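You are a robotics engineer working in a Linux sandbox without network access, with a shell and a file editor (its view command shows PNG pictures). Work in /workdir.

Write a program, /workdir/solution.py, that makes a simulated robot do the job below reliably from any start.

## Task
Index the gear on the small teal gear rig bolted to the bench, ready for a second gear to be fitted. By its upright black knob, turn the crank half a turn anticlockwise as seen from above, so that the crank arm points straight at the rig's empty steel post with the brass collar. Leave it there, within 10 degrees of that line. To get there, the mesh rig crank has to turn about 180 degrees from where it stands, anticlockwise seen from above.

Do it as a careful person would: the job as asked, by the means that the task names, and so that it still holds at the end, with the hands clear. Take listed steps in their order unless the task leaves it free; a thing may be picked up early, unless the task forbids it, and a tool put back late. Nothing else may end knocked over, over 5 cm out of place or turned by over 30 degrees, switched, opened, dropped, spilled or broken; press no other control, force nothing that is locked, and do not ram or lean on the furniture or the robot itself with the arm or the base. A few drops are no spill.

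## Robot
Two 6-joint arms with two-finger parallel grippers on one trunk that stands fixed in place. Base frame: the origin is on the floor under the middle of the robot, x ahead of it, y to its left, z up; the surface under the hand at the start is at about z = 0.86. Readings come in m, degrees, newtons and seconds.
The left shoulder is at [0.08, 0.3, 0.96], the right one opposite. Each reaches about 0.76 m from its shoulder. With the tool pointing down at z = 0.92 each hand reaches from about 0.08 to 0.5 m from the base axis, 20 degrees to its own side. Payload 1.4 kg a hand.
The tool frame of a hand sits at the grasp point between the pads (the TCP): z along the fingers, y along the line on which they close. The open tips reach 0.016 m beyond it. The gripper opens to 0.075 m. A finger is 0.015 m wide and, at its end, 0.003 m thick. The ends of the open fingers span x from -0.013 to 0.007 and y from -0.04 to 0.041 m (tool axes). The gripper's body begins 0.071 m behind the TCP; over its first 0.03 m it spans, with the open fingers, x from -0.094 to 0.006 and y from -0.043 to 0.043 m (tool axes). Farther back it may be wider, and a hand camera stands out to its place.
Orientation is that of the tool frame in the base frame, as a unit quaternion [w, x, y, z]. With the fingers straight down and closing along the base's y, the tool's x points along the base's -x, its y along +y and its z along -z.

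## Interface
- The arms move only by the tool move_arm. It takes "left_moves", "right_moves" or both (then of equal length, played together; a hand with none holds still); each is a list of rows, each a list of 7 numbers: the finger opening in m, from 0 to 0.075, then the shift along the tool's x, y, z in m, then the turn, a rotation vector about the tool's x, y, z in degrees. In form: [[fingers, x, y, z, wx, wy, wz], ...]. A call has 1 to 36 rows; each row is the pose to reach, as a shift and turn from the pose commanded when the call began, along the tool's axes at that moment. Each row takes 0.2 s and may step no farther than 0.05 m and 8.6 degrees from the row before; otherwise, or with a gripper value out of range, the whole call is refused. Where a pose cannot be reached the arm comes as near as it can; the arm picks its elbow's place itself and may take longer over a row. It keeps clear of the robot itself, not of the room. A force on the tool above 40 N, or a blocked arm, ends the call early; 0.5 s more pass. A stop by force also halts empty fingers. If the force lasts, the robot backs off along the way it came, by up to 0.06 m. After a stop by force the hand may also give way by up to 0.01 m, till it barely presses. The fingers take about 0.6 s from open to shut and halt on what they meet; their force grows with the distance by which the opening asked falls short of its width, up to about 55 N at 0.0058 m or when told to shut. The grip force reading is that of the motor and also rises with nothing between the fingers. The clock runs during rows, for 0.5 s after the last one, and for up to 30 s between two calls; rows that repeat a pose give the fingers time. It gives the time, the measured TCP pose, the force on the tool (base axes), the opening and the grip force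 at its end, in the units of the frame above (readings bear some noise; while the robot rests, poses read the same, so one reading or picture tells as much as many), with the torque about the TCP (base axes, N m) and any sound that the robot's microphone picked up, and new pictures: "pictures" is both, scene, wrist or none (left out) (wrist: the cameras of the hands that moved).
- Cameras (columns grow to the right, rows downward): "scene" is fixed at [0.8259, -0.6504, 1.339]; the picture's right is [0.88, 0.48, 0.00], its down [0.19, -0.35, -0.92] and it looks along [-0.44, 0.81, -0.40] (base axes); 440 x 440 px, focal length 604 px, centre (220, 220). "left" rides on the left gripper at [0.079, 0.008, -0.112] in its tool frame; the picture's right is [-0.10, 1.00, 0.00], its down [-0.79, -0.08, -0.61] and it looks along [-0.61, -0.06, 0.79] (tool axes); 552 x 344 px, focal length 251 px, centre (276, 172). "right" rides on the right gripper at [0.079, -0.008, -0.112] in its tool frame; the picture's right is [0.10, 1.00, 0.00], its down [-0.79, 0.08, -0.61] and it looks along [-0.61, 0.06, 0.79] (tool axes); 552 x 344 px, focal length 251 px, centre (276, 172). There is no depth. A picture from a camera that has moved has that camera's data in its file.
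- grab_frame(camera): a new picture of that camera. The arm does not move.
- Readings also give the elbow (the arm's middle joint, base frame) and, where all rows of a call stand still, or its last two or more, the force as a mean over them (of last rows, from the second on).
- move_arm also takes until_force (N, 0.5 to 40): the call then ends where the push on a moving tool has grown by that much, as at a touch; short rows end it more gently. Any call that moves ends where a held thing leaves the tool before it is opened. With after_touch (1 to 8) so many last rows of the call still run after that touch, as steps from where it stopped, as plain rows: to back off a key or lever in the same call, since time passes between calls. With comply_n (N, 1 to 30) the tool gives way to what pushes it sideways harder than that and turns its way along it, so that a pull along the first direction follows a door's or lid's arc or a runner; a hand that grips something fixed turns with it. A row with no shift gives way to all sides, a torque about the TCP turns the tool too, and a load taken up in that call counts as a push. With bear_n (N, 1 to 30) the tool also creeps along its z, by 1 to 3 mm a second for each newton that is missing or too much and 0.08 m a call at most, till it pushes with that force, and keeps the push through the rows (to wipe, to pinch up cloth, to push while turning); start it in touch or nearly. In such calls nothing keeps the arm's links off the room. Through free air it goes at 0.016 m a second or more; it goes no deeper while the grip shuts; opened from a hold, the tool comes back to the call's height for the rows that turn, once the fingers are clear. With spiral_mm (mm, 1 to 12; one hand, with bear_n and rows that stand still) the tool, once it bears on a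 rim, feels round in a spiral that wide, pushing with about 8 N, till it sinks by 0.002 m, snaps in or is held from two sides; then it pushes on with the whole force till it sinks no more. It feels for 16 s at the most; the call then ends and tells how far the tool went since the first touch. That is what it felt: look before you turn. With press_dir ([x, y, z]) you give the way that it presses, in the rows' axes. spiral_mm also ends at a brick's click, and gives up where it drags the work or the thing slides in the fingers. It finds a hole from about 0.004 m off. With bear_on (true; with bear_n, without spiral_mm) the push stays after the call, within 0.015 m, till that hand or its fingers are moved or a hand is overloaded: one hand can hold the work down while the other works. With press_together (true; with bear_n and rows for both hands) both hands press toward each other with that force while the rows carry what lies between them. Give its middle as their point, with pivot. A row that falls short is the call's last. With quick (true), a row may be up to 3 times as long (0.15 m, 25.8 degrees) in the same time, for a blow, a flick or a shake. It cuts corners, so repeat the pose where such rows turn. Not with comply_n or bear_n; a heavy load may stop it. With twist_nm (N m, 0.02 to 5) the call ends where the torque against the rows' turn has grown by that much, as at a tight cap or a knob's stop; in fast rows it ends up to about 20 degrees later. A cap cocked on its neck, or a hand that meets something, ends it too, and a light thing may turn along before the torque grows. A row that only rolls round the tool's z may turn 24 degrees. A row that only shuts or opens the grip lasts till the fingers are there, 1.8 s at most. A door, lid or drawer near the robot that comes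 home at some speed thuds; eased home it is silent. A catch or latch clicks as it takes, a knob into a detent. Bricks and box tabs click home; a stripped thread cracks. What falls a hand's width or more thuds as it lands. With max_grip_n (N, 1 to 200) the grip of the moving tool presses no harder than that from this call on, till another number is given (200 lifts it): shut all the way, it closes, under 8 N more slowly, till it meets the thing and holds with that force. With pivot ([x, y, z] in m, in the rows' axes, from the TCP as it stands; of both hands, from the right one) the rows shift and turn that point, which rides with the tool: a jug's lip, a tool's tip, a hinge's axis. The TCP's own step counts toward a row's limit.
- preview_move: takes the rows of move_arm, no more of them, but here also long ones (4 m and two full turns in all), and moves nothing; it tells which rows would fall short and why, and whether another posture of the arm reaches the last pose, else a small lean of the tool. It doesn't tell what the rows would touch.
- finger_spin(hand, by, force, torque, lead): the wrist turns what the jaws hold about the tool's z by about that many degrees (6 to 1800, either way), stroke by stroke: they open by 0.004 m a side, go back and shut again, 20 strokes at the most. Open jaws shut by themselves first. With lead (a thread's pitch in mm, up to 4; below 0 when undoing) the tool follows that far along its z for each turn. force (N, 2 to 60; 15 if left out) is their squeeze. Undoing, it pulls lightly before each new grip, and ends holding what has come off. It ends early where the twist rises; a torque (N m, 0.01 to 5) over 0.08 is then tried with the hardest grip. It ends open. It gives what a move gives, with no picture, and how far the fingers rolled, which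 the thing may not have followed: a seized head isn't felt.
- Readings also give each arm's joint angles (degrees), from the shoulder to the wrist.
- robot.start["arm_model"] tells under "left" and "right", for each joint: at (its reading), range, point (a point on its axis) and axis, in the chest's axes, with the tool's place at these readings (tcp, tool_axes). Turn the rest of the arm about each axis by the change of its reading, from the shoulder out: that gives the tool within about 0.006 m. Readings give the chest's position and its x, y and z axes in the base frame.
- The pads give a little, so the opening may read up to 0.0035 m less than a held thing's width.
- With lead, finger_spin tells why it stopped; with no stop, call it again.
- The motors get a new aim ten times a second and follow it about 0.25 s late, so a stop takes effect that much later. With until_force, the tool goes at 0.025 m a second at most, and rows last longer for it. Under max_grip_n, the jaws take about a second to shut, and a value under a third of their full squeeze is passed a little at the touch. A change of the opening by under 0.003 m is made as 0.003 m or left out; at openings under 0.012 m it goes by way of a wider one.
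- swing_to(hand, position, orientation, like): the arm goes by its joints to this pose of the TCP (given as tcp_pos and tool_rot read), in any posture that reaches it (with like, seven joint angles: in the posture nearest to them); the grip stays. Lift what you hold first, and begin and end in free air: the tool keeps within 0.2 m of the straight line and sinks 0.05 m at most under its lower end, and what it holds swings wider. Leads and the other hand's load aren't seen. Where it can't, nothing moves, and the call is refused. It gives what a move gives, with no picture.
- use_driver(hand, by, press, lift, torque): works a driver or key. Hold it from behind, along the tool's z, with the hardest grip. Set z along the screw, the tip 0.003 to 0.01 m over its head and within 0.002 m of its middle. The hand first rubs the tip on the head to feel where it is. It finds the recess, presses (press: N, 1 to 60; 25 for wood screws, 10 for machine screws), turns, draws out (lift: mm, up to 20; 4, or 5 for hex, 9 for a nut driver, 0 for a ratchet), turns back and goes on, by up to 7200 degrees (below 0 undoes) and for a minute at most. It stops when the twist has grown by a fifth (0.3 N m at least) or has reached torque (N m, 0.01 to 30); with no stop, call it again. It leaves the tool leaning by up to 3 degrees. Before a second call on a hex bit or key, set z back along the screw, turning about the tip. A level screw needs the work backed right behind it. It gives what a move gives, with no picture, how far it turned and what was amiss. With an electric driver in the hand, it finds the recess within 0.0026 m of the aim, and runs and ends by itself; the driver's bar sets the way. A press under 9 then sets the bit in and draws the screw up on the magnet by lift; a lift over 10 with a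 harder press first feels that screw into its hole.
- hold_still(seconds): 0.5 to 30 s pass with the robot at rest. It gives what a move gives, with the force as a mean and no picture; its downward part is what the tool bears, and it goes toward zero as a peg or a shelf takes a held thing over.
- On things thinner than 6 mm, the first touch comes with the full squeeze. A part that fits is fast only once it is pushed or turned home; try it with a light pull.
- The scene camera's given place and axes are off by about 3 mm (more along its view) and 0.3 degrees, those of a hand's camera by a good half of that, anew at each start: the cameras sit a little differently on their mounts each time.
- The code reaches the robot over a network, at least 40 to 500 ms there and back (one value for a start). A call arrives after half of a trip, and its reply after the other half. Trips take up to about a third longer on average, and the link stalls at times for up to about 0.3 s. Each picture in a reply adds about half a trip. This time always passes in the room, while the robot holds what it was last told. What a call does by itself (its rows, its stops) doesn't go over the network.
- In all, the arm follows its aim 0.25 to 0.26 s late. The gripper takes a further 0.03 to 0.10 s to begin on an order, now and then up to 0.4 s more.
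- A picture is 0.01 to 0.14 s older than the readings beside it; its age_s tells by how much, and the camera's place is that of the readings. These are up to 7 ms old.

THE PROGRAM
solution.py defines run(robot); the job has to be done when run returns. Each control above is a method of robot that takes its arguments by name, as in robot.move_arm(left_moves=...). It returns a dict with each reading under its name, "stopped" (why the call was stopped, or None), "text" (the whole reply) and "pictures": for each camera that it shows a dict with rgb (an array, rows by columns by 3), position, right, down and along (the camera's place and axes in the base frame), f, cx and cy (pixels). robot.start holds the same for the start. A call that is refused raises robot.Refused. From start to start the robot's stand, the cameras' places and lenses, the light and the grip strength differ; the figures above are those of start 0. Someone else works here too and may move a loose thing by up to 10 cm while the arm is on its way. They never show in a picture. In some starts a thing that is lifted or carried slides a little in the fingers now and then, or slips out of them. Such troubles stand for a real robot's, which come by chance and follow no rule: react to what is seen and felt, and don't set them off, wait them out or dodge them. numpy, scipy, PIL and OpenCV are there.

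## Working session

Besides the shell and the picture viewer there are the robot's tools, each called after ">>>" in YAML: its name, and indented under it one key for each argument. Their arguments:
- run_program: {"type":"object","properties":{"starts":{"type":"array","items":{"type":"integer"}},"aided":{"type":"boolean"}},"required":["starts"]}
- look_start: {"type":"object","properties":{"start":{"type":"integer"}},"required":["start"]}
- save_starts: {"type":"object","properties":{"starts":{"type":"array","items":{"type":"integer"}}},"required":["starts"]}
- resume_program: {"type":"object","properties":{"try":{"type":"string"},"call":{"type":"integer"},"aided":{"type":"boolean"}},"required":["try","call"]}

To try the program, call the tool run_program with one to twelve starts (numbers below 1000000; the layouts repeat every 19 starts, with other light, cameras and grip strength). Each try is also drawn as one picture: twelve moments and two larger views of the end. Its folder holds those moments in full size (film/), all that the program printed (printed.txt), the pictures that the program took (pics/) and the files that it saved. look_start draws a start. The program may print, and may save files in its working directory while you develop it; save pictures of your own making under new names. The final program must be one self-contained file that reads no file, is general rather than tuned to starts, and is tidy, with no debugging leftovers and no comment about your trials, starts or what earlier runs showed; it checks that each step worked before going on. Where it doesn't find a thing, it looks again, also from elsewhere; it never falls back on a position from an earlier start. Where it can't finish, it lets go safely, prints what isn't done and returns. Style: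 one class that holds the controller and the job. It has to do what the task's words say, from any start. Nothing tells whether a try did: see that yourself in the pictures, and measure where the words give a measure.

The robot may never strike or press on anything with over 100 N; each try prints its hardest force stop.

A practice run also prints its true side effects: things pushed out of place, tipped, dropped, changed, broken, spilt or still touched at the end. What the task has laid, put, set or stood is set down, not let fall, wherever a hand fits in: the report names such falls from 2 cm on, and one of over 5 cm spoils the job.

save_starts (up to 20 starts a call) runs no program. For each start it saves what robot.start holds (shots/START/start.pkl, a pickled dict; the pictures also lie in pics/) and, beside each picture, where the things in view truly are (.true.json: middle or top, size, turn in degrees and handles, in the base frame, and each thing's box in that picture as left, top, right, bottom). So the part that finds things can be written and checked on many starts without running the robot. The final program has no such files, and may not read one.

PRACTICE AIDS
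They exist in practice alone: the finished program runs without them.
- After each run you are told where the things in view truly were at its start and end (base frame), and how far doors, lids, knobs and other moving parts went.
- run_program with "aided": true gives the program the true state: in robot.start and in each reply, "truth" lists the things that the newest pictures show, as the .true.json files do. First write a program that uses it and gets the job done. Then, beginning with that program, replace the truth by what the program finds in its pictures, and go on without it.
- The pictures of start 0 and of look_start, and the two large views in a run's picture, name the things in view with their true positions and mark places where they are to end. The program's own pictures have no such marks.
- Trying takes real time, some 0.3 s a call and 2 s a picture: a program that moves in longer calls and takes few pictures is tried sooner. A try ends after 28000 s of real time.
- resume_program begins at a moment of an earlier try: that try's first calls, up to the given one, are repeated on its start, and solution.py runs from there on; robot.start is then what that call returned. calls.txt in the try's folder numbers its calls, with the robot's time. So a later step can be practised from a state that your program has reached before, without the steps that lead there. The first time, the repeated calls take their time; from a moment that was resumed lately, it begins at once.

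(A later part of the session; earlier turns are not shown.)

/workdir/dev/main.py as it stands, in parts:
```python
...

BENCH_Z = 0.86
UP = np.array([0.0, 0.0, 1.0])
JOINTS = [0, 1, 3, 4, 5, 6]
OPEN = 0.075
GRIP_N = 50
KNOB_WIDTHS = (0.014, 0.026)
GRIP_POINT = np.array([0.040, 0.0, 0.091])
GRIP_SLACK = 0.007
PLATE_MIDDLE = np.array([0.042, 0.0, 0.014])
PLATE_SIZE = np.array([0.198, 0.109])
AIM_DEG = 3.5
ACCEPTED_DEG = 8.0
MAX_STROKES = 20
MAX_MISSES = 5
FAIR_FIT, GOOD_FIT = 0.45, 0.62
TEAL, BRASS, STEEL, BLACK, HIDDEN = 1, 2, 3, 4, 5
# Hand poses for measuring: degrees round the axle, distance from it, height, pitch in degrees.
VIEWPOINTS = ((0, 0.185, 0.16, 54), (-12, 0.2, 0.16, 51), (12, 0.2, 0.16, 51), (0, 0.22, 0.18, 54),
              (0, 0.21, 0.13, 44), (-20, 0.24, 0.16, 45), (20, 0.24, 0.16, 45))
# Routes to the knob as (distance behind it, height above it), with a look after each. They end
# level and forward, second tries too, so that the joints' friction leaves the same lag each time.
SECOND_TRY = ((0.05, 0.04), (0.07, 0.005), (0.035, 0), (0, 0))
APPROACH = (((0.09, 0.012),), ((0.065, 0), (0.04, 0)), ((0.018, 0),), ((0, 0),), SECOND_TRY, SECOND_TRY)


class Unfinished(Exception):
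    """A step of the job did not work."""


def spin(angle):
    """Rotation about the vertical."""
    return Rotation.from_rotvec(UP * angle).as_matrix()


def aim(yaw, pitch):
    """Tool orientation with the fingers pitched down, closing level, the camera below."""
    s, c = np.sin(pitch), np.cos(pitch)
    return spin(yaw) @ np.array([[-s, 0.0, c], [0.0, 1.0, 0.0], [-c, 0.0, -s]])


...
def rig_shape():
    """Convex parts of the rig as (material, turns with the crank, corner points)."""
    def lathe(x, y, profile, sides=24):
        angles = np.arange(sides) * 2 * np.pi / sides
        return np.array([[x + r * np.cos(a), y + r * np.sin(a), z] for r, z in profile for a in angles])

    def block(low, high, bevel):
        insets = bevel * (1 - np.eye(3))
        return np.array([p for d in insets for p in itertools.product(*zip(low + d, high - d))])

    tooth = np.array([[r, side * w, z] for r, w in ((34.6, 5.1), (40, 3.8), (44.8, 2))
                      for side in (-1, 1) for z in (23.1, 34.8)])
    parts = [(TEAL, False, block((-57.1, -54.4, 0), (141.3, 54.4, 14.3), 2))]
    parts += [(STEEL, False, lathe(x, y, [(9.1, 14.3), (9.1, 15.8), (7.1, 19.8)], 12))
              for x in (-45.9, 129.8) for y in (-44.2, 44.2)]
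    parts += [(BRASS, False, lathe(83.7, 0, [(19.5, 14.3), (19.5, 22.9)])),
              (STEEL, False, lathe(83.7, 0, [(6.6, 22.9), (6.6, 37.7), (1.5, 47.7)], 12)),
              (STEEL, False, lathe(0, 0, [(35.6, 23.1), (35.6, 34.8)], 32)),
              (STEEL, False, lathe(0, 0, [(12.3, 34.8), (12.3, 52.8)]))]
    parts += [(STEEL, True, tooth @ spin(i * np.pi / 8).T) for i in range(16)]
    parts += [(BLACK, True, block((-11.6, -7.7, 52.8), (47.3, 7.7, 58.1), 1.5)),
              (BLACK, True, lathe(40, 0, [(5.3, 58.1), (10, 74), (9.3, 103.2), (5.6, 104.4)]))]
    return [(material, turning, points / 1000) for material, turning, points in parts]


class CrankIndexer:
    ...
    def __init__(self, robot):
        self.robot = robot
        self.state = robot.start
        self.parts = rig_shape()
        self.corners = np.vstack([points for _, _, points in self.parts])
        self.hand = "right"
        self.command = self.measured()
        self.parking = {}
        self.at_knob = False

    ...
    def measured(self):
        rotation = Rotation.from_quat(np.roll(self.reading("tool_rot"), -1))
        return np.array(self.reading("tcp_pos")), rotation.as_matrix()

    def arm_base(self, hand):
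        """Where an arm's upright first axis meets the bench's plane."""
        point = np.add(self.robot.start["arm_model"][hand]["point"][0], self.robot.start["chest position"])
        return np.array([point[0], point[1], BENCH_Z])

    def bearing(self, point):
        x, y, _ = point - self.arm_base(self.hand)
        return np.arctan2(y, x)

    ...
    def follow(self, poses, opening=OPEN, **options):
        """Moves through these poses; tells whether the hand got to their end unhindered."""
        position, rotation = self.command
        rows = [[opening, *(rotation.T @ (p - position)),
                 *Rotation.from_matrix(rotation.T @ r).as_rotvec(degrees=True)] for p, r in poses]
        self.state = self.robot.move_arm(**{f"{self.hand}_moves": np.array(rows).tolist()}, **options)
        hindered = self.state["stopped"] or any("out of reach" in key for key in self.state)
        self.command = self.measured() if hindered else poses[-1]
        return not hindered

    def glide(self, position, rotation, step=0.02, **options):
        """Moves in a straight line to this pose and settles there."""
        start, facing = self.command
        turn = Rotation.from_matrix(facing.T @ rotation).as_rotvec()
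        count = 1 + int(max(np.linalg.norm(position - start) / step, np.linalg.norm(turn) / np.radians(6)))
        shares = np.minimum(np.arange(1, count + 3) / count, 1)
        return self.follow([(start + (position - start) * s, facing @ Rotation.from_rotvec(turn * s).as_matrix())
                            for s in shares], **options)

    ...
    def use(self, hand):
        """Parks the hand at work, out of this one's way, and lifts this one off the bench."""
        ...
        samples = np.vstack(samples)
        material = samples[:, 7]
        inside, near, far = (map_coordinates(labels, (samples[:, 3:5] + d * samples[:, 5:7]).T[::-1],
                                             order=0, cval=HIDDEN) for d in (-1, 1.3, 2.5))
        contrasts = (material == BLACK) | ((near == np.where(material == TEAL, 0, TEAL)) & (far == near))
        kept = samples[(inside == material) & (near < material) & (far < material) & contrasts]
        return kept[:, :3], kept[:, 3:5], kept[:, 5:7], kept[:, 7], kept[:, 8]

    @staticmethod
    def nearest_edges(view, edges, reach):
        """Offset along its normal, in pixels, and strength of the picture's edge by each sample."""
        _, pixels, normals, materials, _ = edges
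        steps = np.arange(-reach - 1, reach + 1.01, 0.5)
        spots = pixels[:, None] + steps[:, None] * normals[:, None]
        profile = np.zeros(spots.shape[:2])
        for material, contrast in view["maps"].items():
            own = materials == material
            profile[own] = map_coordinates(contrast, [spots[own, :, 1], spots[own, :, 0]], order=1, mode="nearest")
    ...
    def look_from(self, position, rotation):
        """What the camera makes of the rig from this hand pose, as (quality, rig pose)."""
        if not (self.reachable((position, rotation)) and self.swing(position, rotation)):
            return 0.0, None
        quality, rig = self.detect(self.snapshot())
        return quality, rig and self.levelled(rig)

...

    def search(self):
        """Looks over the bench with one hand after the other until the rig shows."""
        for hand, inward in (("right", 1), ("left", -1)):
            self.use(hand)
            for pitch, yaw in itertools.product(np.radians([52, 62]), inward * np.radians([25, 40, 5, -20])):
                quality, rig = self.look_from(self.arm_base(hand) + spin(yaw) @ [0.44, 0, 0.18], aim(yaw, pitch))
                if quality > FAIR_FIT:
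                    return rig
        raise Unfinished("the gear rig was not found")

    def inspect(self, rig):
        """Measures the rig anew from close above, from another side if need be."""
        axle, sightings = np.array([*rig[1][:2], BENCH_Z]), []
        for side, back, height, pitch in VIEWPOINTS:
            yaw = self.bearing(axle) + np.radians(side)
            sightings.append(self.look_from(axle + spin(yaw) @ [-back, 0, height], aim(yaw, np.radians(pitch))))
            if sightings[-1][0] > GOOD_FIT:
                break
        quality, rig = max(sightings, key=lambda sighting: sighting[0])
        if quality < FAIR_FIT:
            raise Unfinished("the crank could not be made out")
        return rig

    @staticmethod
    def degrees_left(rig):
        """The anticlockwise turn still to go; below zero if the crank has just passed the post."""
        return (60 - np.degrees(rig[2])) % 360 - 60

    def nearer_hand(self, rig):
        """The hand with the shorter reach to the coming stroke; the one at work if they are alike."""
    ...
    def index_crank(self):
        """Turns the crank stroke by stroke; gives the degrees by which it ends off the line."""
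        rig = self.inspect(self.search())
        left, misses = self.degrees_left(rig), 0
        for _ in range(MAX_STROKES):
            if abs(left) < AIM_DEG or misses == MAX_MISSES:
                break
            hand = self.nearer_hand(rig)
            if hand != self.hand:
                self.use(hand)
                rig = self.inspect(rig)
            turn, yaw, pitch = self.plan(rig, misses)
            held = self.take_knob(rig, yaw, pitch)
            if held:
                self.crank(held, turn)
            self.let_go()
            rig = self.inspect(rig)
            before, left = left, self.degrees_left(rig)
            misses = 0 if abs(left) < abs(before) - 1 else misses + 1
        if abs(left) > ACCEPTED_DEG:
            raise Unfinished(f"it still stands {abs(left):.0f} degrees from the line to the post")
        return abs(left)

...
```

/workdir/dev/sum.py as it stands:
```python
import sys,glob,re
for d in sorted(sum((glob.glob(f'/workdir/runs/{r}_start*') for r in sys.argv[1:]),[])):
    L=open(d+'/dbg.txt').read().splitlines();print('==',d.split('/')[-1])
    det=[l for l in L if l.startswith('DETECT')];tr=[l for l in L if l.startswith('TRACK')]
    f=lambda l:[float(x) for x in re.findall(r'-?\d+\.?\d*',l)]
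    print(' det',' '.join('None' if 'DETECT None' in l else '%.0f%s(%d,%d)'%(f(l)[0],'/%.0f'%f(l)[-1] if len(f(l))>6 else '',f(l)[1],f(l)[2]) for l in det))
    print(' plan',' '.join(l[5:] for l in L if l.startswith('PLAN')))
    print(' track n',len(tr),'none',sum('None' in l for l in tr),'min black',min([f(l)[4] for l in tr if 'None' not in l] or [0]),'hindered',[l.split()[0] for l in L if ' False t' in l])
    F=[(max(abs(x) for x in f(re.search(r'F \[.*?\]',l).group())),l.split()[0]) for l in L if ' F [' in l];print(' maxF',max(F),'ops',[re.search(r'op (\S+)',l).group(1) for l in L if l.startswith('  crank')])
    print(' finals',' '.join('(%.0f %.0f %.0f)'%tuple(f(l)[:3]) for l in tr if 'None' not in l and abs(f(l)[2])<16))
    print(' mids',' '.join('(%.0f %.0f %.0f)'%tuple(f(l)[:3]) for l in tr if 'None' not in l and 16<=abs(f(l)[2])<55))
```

```bash
cd /workdir; python3 dev/sum.py 013
```

```text
== 013_start104
 det 0/0(85,88) 0/0(84,96) -0/0(84,86) 237/0(48,26) 0/0(85,83) -1/0(86,96) 0/0(83,77) 172/0(51,21) 0/0(89,91) -0/0(90,84) -0/0(87,92) -5/0(48,34) -0/0(90,77) -0/0(91,90) -1/0(89,86) -94/0(50,26) -1/0(85,87) 0/0(85,82) -0/0(85,84) -1/0(87,92) -1/0(85,85) -1/0(84,79) -1/0(84,86) -1/0(85,78) -0/0(83,82) 0/0(85,80) 0/0(86,94) -1/0(84,83) -0/0(80,79) -0/0(84,91) -0/0(84,77) -0/0(84,79) 45/45(84,69) 44/45(91,89) 90/90(89,86) 136/136(90,91) 193/193(91,88) 181/182(89,84)
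 plan [ 45.2 -44.4  30. ] [ 45.  -44.2  30. ] [ 45.1 -38.6  30. ] [45.2  0.2 30. ] [45.1  0.5 30. ] [43.9  0.9 30. ] [-13.3  29.6  30. ]
 track n 25 none 0 min black 74.9 hindered []
 maxF (10.9, 'crank') ops ['0.0207', '0.0203', '0.0207', '0.0203', '0.0207']
 finals (-9 1 15) (-9 1 14) (-1 1 1) (-0 0 0) (-8 0 15) (1 0 1) (-8 -1 15) (0 -0 1) (1 -0 -0)
 mids (-15 -4 34) (-16 -4 35) (-26 -4 35) (-14 -6 37) (-8 -0 16) (-22 -4 36) (-21 -4 36) (-20 7 35) (-8 0 16)
== 013_start110
 det -1/0(87,91) -0/0(87,83) 0/0(87,94) -76/0(58,15) 0/0(87,89) 1/0(88,91) -1/0(90,88) 109/0(61,14) 0/0(91,96) -0/0(91,69) -0/0(89,94) 84/0(49,20) 0/0(91,93) -1/0(94,67) -1/0(89,94) -95/0(51,16) -1/0(87,91) -0/0(89,85) 0/0(87,84) 0/0(90,84) 0/0(86,87) -0/0(88,81) -0/0(87,92) -0/0(87,70) -0/0(85,93) 0/0(90,82) 0/0(89,74) -1/0(88,92) 0/0(85,81) -0/0(88,88) -1/0(87,73) -0/0(86,88) 45/45(85,76) 89/88(86,82) 136/136(88,89) 136/136(90,89) 183/183(89,87) 180/180(89,84)
 plan [ 45.  -39.6  26. ] [ 45.2 -33.   22. ] [ 45.1 -38.8  19. ] [ 45.1 -46.9  30. ] [ 45.6 -47.3  22. ] [44.1 -5.3 26. ] [-3.4 26.5 26. ]
 track n 25 none 0 min black 85.5 hindered ['crank']
 maxF (10.9, 'inspect') ops ['0.0201', '0.0201', '0.0203', '0.0205', '0.0205']
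 finals (-2 -2 -3) (-9 -3 11) (-3 -2 -6) (0 -0 1) (-9 0 16) (1 -2 0) (-8 -0 14) (1 1 0)
 mids (-14 -4 36) (-10 -4 37) (-8 1 17) (-19 -3 40) (-7 1 17) (-25 -2 37) (-20 -1 38) (-8 -0 17) (-18 -4 38) (-23 6 36)
== 013_start111
 det 0/0(88,89) -0/0(90,91) -1/0(85,94) -92/0(48,30) -0/0(86,89) 40/0(74,28) -0/0(90,87) -97/0(49,26) -1/0(93,95) -1/0(91,73) -0/0(85,96) 80/0(44,43) -1/0(92,91) -0/0(93,89) -0/0(89,91) 88/0(45,44) 1/0(87,91) 0/0(87,80) -0/0(90,86) -0/0(89,83) -0/0(85,78) -0/0(86,89) -0/0(88,76) 0/0(86,85) -1/0(89,88) -0/0(89,80) -1/0(87,78) -0/0(87,82) -1/0(89,77) 0/0(89,85) 18/18(90,74) 17/18(91,88) 59/59(90,88) 94/95(89,91) 135/136(88,83) 188/188(91,85) 182/182(90,84) 181/181(91,83)
 plan [ 30.1 -35.2  19. ] [ 18.1 -36.4  19. ] [ 20.  -23.7  19. ] [40.6  9.3 26. ] [40.4  1.7 30. ] [42.8  0.4 30. ] [44.7 -0.6 26. ] [-7.6 25.4 30. ] [-1.7 22.8 30. ]
 track n 33 none 0 min black 80.4 hindered ['crank']
 maxF (15.1, 'take_knob') ops ['0.0202', '0.0197', '0.0202', '0.0202', '0.0203', '0.0196', '0.0197']
 finals (-0 2 0) (-11 -6 10) (-3 -6 -5) (-11 -5 10) (-1 -4 -4) (-8 -1 14) (-2 -3 -2) (-9 -1 16) (-0 0 -1) (-11 -0 6) (-1 -4 -6) (-10 -0 9) (-1 -1 -6)
 mids (-8 -8 38) (-11 -9 37) (-5 0 17) (-15 1 38) (-6 2 17) (-24 -3 39) (-26 -2 38) (-26 -2 37) (-23 -2 38) (-27 4 35) (-27 4 36)
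```

```bash
cd /workdir; python3 - <<'E'
s=open('dev/main.py').read()
old=s[s.index("BENCH_Z = 0.86"):s.index("def spin(angle):")]
new='''BENCH_Z = 0.86
UP = np.array([0.0, 0.0, 1.0])
JOINTS = [0, 1, 3, 4, 5, 6]                    # entries of the arm model that are real joints
OPEN = 0.075
GRIP_N = 50
GRIP_POINT = np.array([0.040, 0.0, 0.091])     # on the knob, in the crank's frame
GRIP_SLACK = 0.007                             # how far off that point the fingers may shut
KNOB_WIDTHS = (0.014, 0.026)                   # openings that mean the knob is held
PLATE_MIDDLE = np.array([0.042, 0.0, 0.014])
PLATE_SIZE = np.array([0.198, 0.109])
AIM_DEG, ACCEPTED_DEG = 3.5, 8.0
MAX_STROKES, MAX_MISSES = 20, 5
FAIR_FIT, GOOD_FIT = 0.5, 0.62                 # shares of the model's outline seen in a picture
TEAL, BRASS, STEEL, BLACK, HIDDEN = 1, 2, 3, 4, 5

# Hand poses for measuring: degrees round the axle, distance from it, height, pitch in degrees.
VIEWPOINTS = ((0, 0.185, 0.16, 54), (-12, 0.2, 0.16, 51), (12, 0.2, 0.16, 51), (0, 0.22, 0.18, 54),
              (0, 0.21, 0.13, 44), (-20, 0.24, 0.16, 45), (20, 0.24, 0.16, 45))

# Routes to the knob as (distance behind it, height above it), with a look after each route.
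# They end level and forward, so that the joints' friction leaves the same lag each time.
AGAIN = ((0.05, 0.04), (0.07, 0.005), (0.035, 0), (0, 0))
APPROACH = (((0.09, 0.012),), ((0.065, 0), (0.04, 0)), ((0.018, 0),), ((0, 0),), AGAIN, AGAIN)


'''
s=s.replace(old,new)
old=s[s.index("    def search(self):"):s.index("    @staticmethod\n    def degrees_left")]
new='''    def search(self):
        """Looks over the bench with one hand after the other; yields each sighting of the rig."""
        for hand, inward in (("right", 1), ("left", -1)):
            self.use(hand)
            for pitch, yaw in itertools.product(np.radians([52, 62]), inward * np.radians([25, 40, 5, -20])):
                quality, rig = self.look_from(self.arm_base(hand) + spin(yaw) @ [0.44, 0, 0.18], aim(yaw, pitch))
                if quality > FAIR_FIT:
                    yield rig

    def inspect(self, rig):
        """Measures the rig from close above, from other sides if need be; None if it is not plain."""
        axle, sightings = np.array([*rig[1][:2], BENCH_Z]), []
        for side, back, height, pitch in VIEWPOINTS:
            yaw = self.bearing(axle) + np.radians(side)
            sightings.append(self.look_from(axle + spin(yaw) @ [-back, 0, height], aim(yaw, np.radians(pitch))))
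            if sightings[-1][0] > GOOD_FIT:
                break
        quality, rig = max(sightings, key=lambda sighting: sighting[0])
        return rig if quality > FAIR_FIT else None

    def locate(self, last_seen=None):
        """Measures the rig anew, searching the bench unless it shows where it was last seen."""
        for rough in itertools.chain([last_seen] if last_seen else [], self.search()):
            rig = self.inspect(rough)
            if rig:
                return rig
        raise RuntimeError("the gear rig and its crank could not be made out")

'''
s=s.replace(old,new)
s=s.replace("rig = self.inspect(self.search())","rig = self.locate()").replace("                rig = self.inspect(rig)\n","                rig = self.locate(rig)\n").replace("            rig = self.inspect(rig)\n            before","            rig = self.locate(rig)\n            before")
s=s.replace("Unfinished","RuntimeError")
s=s.replace('''    """Convex parts of the rig as (material, turns with the crank, corner points)."""
''','''    """Convex parts of the rig as (material, turns with the crank, corner points), bottom first.

    They are the plate, its bolts, the collar, the post, the gear, its hub and teeth, the arm
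    and the knob. The figures here are millimetres.
    """
''')
s=s.replace("        self.corners = np.vstack([points for _, _, points in self.parts])\n","")
s=s.replace('''        """Moves through these poses; tells whether the hand got to their end unhindered."""''','''        """Moves through these poses; if hindered, goes on from where the hand has got to."""''')
s=s.replace('''        self.command = self.measured() if hindered else poses[-1]
        return not hindered
''','''        self.command = self.measured() if hindered else poses[-1]
''')
s=s.replace('''    def glide(self, position, rotation, step=0.02, **options):''','''    def glide(self, position, rotation, step=0.02):''')
s=s.replace('''        return self.follow([(start + (position - start) * s, facing @ Rotation.from_rotvec(turn * s).as_matrix())
                            for s in shares], **options)''','''        self.follow([(start + (position - start) * s, facing @ Rotation.from_rotvec(turn * s).as_matrix())
                     for s in shares])''')
open('dev/main.py','w').write(s)
E
cp dev/main.py solution.py; awk 'length>120{print FILENAME": "FNR": "length}' solution.py; python3 -m pyflakes solution.py 2>&1 | head; sed -n '/^class/,/# ---- vision/p;/# ---- job/,$p' solution.py
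```

```text
python3.13: No module named pyflakes
class CrankIndexer:
    """Arm control, vision and the job."""

    def __init__(self, robot):
        self.robot = robot
        self.state = robot.start
        self.parts = rig_shape()
        self.hand = "right"
        self.command = self.measured()
        self.parking = {}
        self.at_knob = False

    # ---- arm ----

    def reading(self, name):
        return self.state[f"{self.hand}_{name}"]

    def measured(self):
        rotation = Rotation.from_quat(np.roll(self.reading("tool_rot"), -1))
        return np.array(self.reading("tcp_pos")), rotation.as_matrix()

    def arm_base(self, hand):
        """Where an arm's upright first axis meets the bench's plane."""
        point = np.add(self.robot.start["arm_model"][hand]["point"][0], self.robot.start["chest position"])
        return np.array([point[0], point[1], BENCH_Z])

    def bearing(self, point):
        x, y, _ = point - self.arm_base(self.hand)
        return np.arctan2(y, x)

    def forward(self, joints):
        """Tool position, orientation and Jacobian at these joint angles."""
        model = self.robot.start["arm_model"][self.hand]
        rotation, shift = np.eye(3), np.array(self.robot.start["chest position"])
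        axes, points = [], []
        for index, angle in zip(JOINTS, joints):
            axis, point = np.array(model["axis"][index]), np.array(model["point"][index])
            axes.append(rotation @ axis)
            points.append(rotation @ point + shift)
            turn = Rotation.from_rotvec(axis * (angle - np.radians(model["at"][index]))).as_matrix()
            shift, rotation = shift + rotation @ (point - turn @ point), rotation @ turn
        tcp = rotation @ model["tcp"] + shift
        jacobian = np.hstack([np.cross(axes, tcp - np.array(points)), axes]).T
        return tcp, rotation @ np.transpose(model["tool_axes"]), jacobian

    def reachable(self, pose):
        """Whether the arm reaches this pose with a bent elbow and room in every joint."""
        model = self.robot.start["arm_model"][self.hand]
        low, high = np.array(model["range"])[JOINTS].T
        joints = np.radians(model["at"])[JOINTS]
        for _ in range(30):
            tcp, rotation, jacobian = self.forward(joints)
            error = np.r_[pose[0] - tcp, Rotation.from_matrix(pose[1] @ rotation.T).as_rotvec()]
            if np.abs(error).max() < 5e-4:
                angles = np.degrees(joints)
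                return angles[2] > 25 and np.all(angles > low + 5) and np.all(angles < high - 5)
            step = np.linalg.solve(jacobian.T @ jacobian + 1e-5 * np.eye(6), jacobian.T @ error)
            joints += step * min(1, 0.3 / np.abs(step).max())
        return False

    def follow(self, poses, opening=OPEN, **options):
        """Moves through these poses; if hindered, goes on from where the hand has got to."""
        position, rotation = self.command
        rows = [[opening, *(rotation.T @ (p - position)),
                 *Rotation.from_matrix(rotation.T @ r).as_rotvec(degrees=True)] for p, r in poses]
        self.state = self.robot.move_arm(**{f"{self.hand}_moves": np.array(rows).tolist()}, **options)
        hindered = self.state["stopped"] or any("out of reach" in key for key in self.state)
        self.command = self.measured() if hindered else poses[-1]

    def glide(self, position, rotation, step=0.02):
        """Moves in a straight line to this pose and settles there."""
        start, facing = self.command
        turn = Rotation.from_matrix(facing.T @ rotation).as_rotvec()
        count = 1 + int(max(np.linalg.norm(position - start) / step, np.linalg.norm(turn) / np.radians(6)))
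        shares = np.minimum(np.arange(1, count + 3) / count, 1)
        self.follow([(start + (position - start) * s, facing @ Rotation.from_rotvec(turn * s).as_matrix())
                     for s in shares])

    def swing(self, position, rotation):
        """Goes by the joints through free air to this pose; tells whether that worked."""
        orientation = np.roll(Rotation.from_matrix(rotation).as_quat(), 1)
        try:
            self.state = self.robot.swing_to(hand=self.hand, position=position.tolist(),
                                             orientation=orientation.tolist())
        except self.robot.Refused:
            return False
        self.command = self.measured() if self.state["stopped"] else (position, rotation)
        return not self.state["stopped"]

    def use(self, hand):
        """Parks the hand at work, out of this one's way, and lifts this one off the bench."""
        if hand != self.hand and not self.swing(*self.parking[self.hand]):
            raise RuntimeError(f"the {self.hand} hand could not be parked")
        self.hand = hand
        self.command = self.measured()
        if hand not in self.parking:
            self.parking[hand] = self.command[0] + 0.1 * UP, self.command[1]
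            self.glide(*self.parking[hand])
            if self.measured()[0][2] < self.parking[hand][0][2] - 0.03:
                raise RuntimeError(f"the {hand} hand could not be lifted")

    # ---- vision ----
    # ---- job ----

    def search(self):
        """Looks over the bench with one hand after the other; yields each sighting of the rig."""
        for hand, inward in (("right", 1), ("left", -1)):
            self.use(hand)
            for pitch, yaw in itertools.product(np.radians([52, 62]), inward * np.radians([25, 40, 5, -20])):
                quality, rig = self.look_from(self.arm_base(hand) + spin(yaw) @ [0.44, 0, 0.18], aim(yaw, pitch))
                if quality > FAIR_FIT:
                    yield rig

    def inspect(self, rig):
        """Measures the rig from close above, from other sides if need be; None if it is not plain."""
        axle, sightings = np.array([*rig[1][:2], BENCH_Z]), []
        for side, back, height, pitch in VIEWPOINTS:
            yaw = self.bearing(axle) + np.radians(side)
            sightings.append(self.look_from(axle + spin(yaw) @ [-back, 0, height], aim(yaw, np.radians(pitch))))
            if sightings[-1][0] > GOOD_FIT:
                break
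        quality, rig = max(sightings, key=lambda sighting: sighting[0])
        return rig if quality > FAIR_FIT else None

    def locate(self, last_seen=None):
        """Measures the rig anew, searching the bench unless it shows where it was last seen."""
        for rough in itertools.chain([last_seen] if last_seen else [], self.search()):
            rig = self.inspect(rough)
            if rig:
                return rig
        raise RuntimeError("the gear rig and its crank could not be made out")

    @staticmethod
    def degrees_left(rig):
        """The anticlockwise turn still to go; below zero if the crank has just passed the post."""
        return (60 - np.degrees(rig[2])) % 360 - 60

    def nearer_hand(self, rig):
        """The hand with the shorter reach to the coming stroke; the one at work if they are alike."""
        halfway = np.radians(min(self.degrees_left(rig), 45) / 2)
        knob = place((rig[0], rig[1], rig[2] + halfway), GRIP_POINT, True)
        return min(("right", "left"),
                   key=lambda hand: np.linalg.norm(knob - self.arm_base(hand)) + 0.015 * (hand != self.hand))

    def strokes(self, rig):
        """Strokes within reach as (turn, hand's first yaw, hand's pitch), best first.

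        A steep hand comes first, since it holds the camera under it farther from the bench.
        """
        left = np.radians(self.degrees_left(rig))
        axle, knob = rig[1], place(rig, GRIP_POINT, True)
        turns = dict.fromkeys(left / np.ceil(abs(left) / np.radians([48, 32, 20])))
        for pitches in ((30, 26, 22, 19), (16,), (13,), (10,)):
            for turn, pitch, side in itertools.product(turns, np.radians(pitches), np.radians([0, 8, -8, 14, -14])):
                yaw = self.bearing(axle) + side - turn / 2
                if all(self.reachable((axle + spin(a) @ (knob - axle), aim(yaw + a, pitch))) for a in (0, turn)):
                    yield turn, yaw, pitch

    def plan(self, rig, misses):
        """The best stroke, or a different one for each miss in a row."""
        choices = list(itertools.islice(self.strokes(rig), 1 + 2 * misses))
        if not choices:
            raise RuntimeError("the knob is out of reach")
        return choices[-1]

    def take_knob(self, rig, yaw, pitch):
        """Steers the fingers round the knob by the camera and shuts them; gives the rig's pose or None."""
        rotation, heading = aim(yaw, pitch), spin(yaw)
        goal = place(rig, GRIP_POINT, True)
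        self.at_knob = True
        for route in APPROACH:
            for back, above in route:
                offset = heading @ [-back, 0, above]
                self.glide(goal + offset, rotation, step=0.012)
                if self.state["stopped"]:
                    return None
            rig = self.track(self.snapshot(), rig)
            if rig is None:
                return None
            error = place(rig, GRIP_POINT, True) + offset - self.measured()[0]
            if not offset.any() and np.abs(error @ heading).max() < GRIP_SLACK:
                self.follow([self.command] * 6, opening=0.0, max_grip_n=GRIP_N)
                return rig if self.holding() else None
            goal = self.command[0] - offset + error
        return None

    def holding(self):
        return KNOB_WIDTHS[0] < self.reading("opening") < KNOB_WIDTHS[1] and not self.state["stopped"]

    def crank(self, rig, turn):
        """Carries the held knob round the axle, the hand turning with it."""
        position, rotation = self.command
        radius = (place(rig, GRIP_POINT, True) - place(rig, GRIP_POINT * UP)) * [1, 1, 0]
        count = 1 + int(abs(turn) / np.radians(3))
        angles = turn * np.minimum(np.arange(1, count + 3) / count, 1)
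        self.follow([(position - radius + spin(a) @ radius, spin(a) @ rotation) for a in angles], opening=0.0)

    def let_go(self):
        """Opens the fingers and draws the hand back and up, clear of the knob."""
        if not self.at_knob:
            return
        self.at_knob = False
        for _ in range(3):
            self.follow([self.command] * 4)
            if self.reading("opening") > OPEN - 0.01:
                break
        else:
            raise RuntimeError("the fingers did not open")
        position, rotation = self.command
        self.glide(position - 0.05 * rotation[:, 2] + 0.04 * UP, rotation, step=0.012)
        if self.measured()[0][2] < position[2] + 0.02:
            raise RuntimeError("the hand did not come clear of the knob")

    def index_crank(self):
        """Turns the crank stroke by stroke; gives the degrees by which it ends off the line."""
        rig = self.locate()
        left, misses = self.degrees_left(rig), 0
        for _ in range(MAX_STROKES):
            if abs(left) < AIM_DEG or misses == MAX_MISSES:
                break
            hand = self.nearer_hand(rig)
            if hand != self.hand:
                self.use(hand)
                rig = self.locate(rig)
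            turn, yaw, pitch = self.plan(rig, misses)
            held = self.take_knob(rig, yaw, pitch)
            if held:
                self.crank(held, turn)
            self.let_go()
            rig = self.locate(rig)
            before, left = left, self.degrees_left(rig)
            misses = 0 if abs(left) < abs(before) - 1 else misses + 1
        if abs(left) > ACCEPTED_DEG:
            raise RuntimeError(f"it still stands {abs(left):.0f} degrees from the line to the post")
        return abs(left)

    def run(self):
        try:
            try:
                error = self.index_crank()
            finally:
                self.let_go()
            print(f"Done: the crank points at the post, {error:.1f} degrees off the line.")
        except (RuntimeError, self.robot.Refused) as trouble:
            print(f"The crank is not indexed: {trouble}.")


def run(robot):
    CrankIndexer(robot).run()
```

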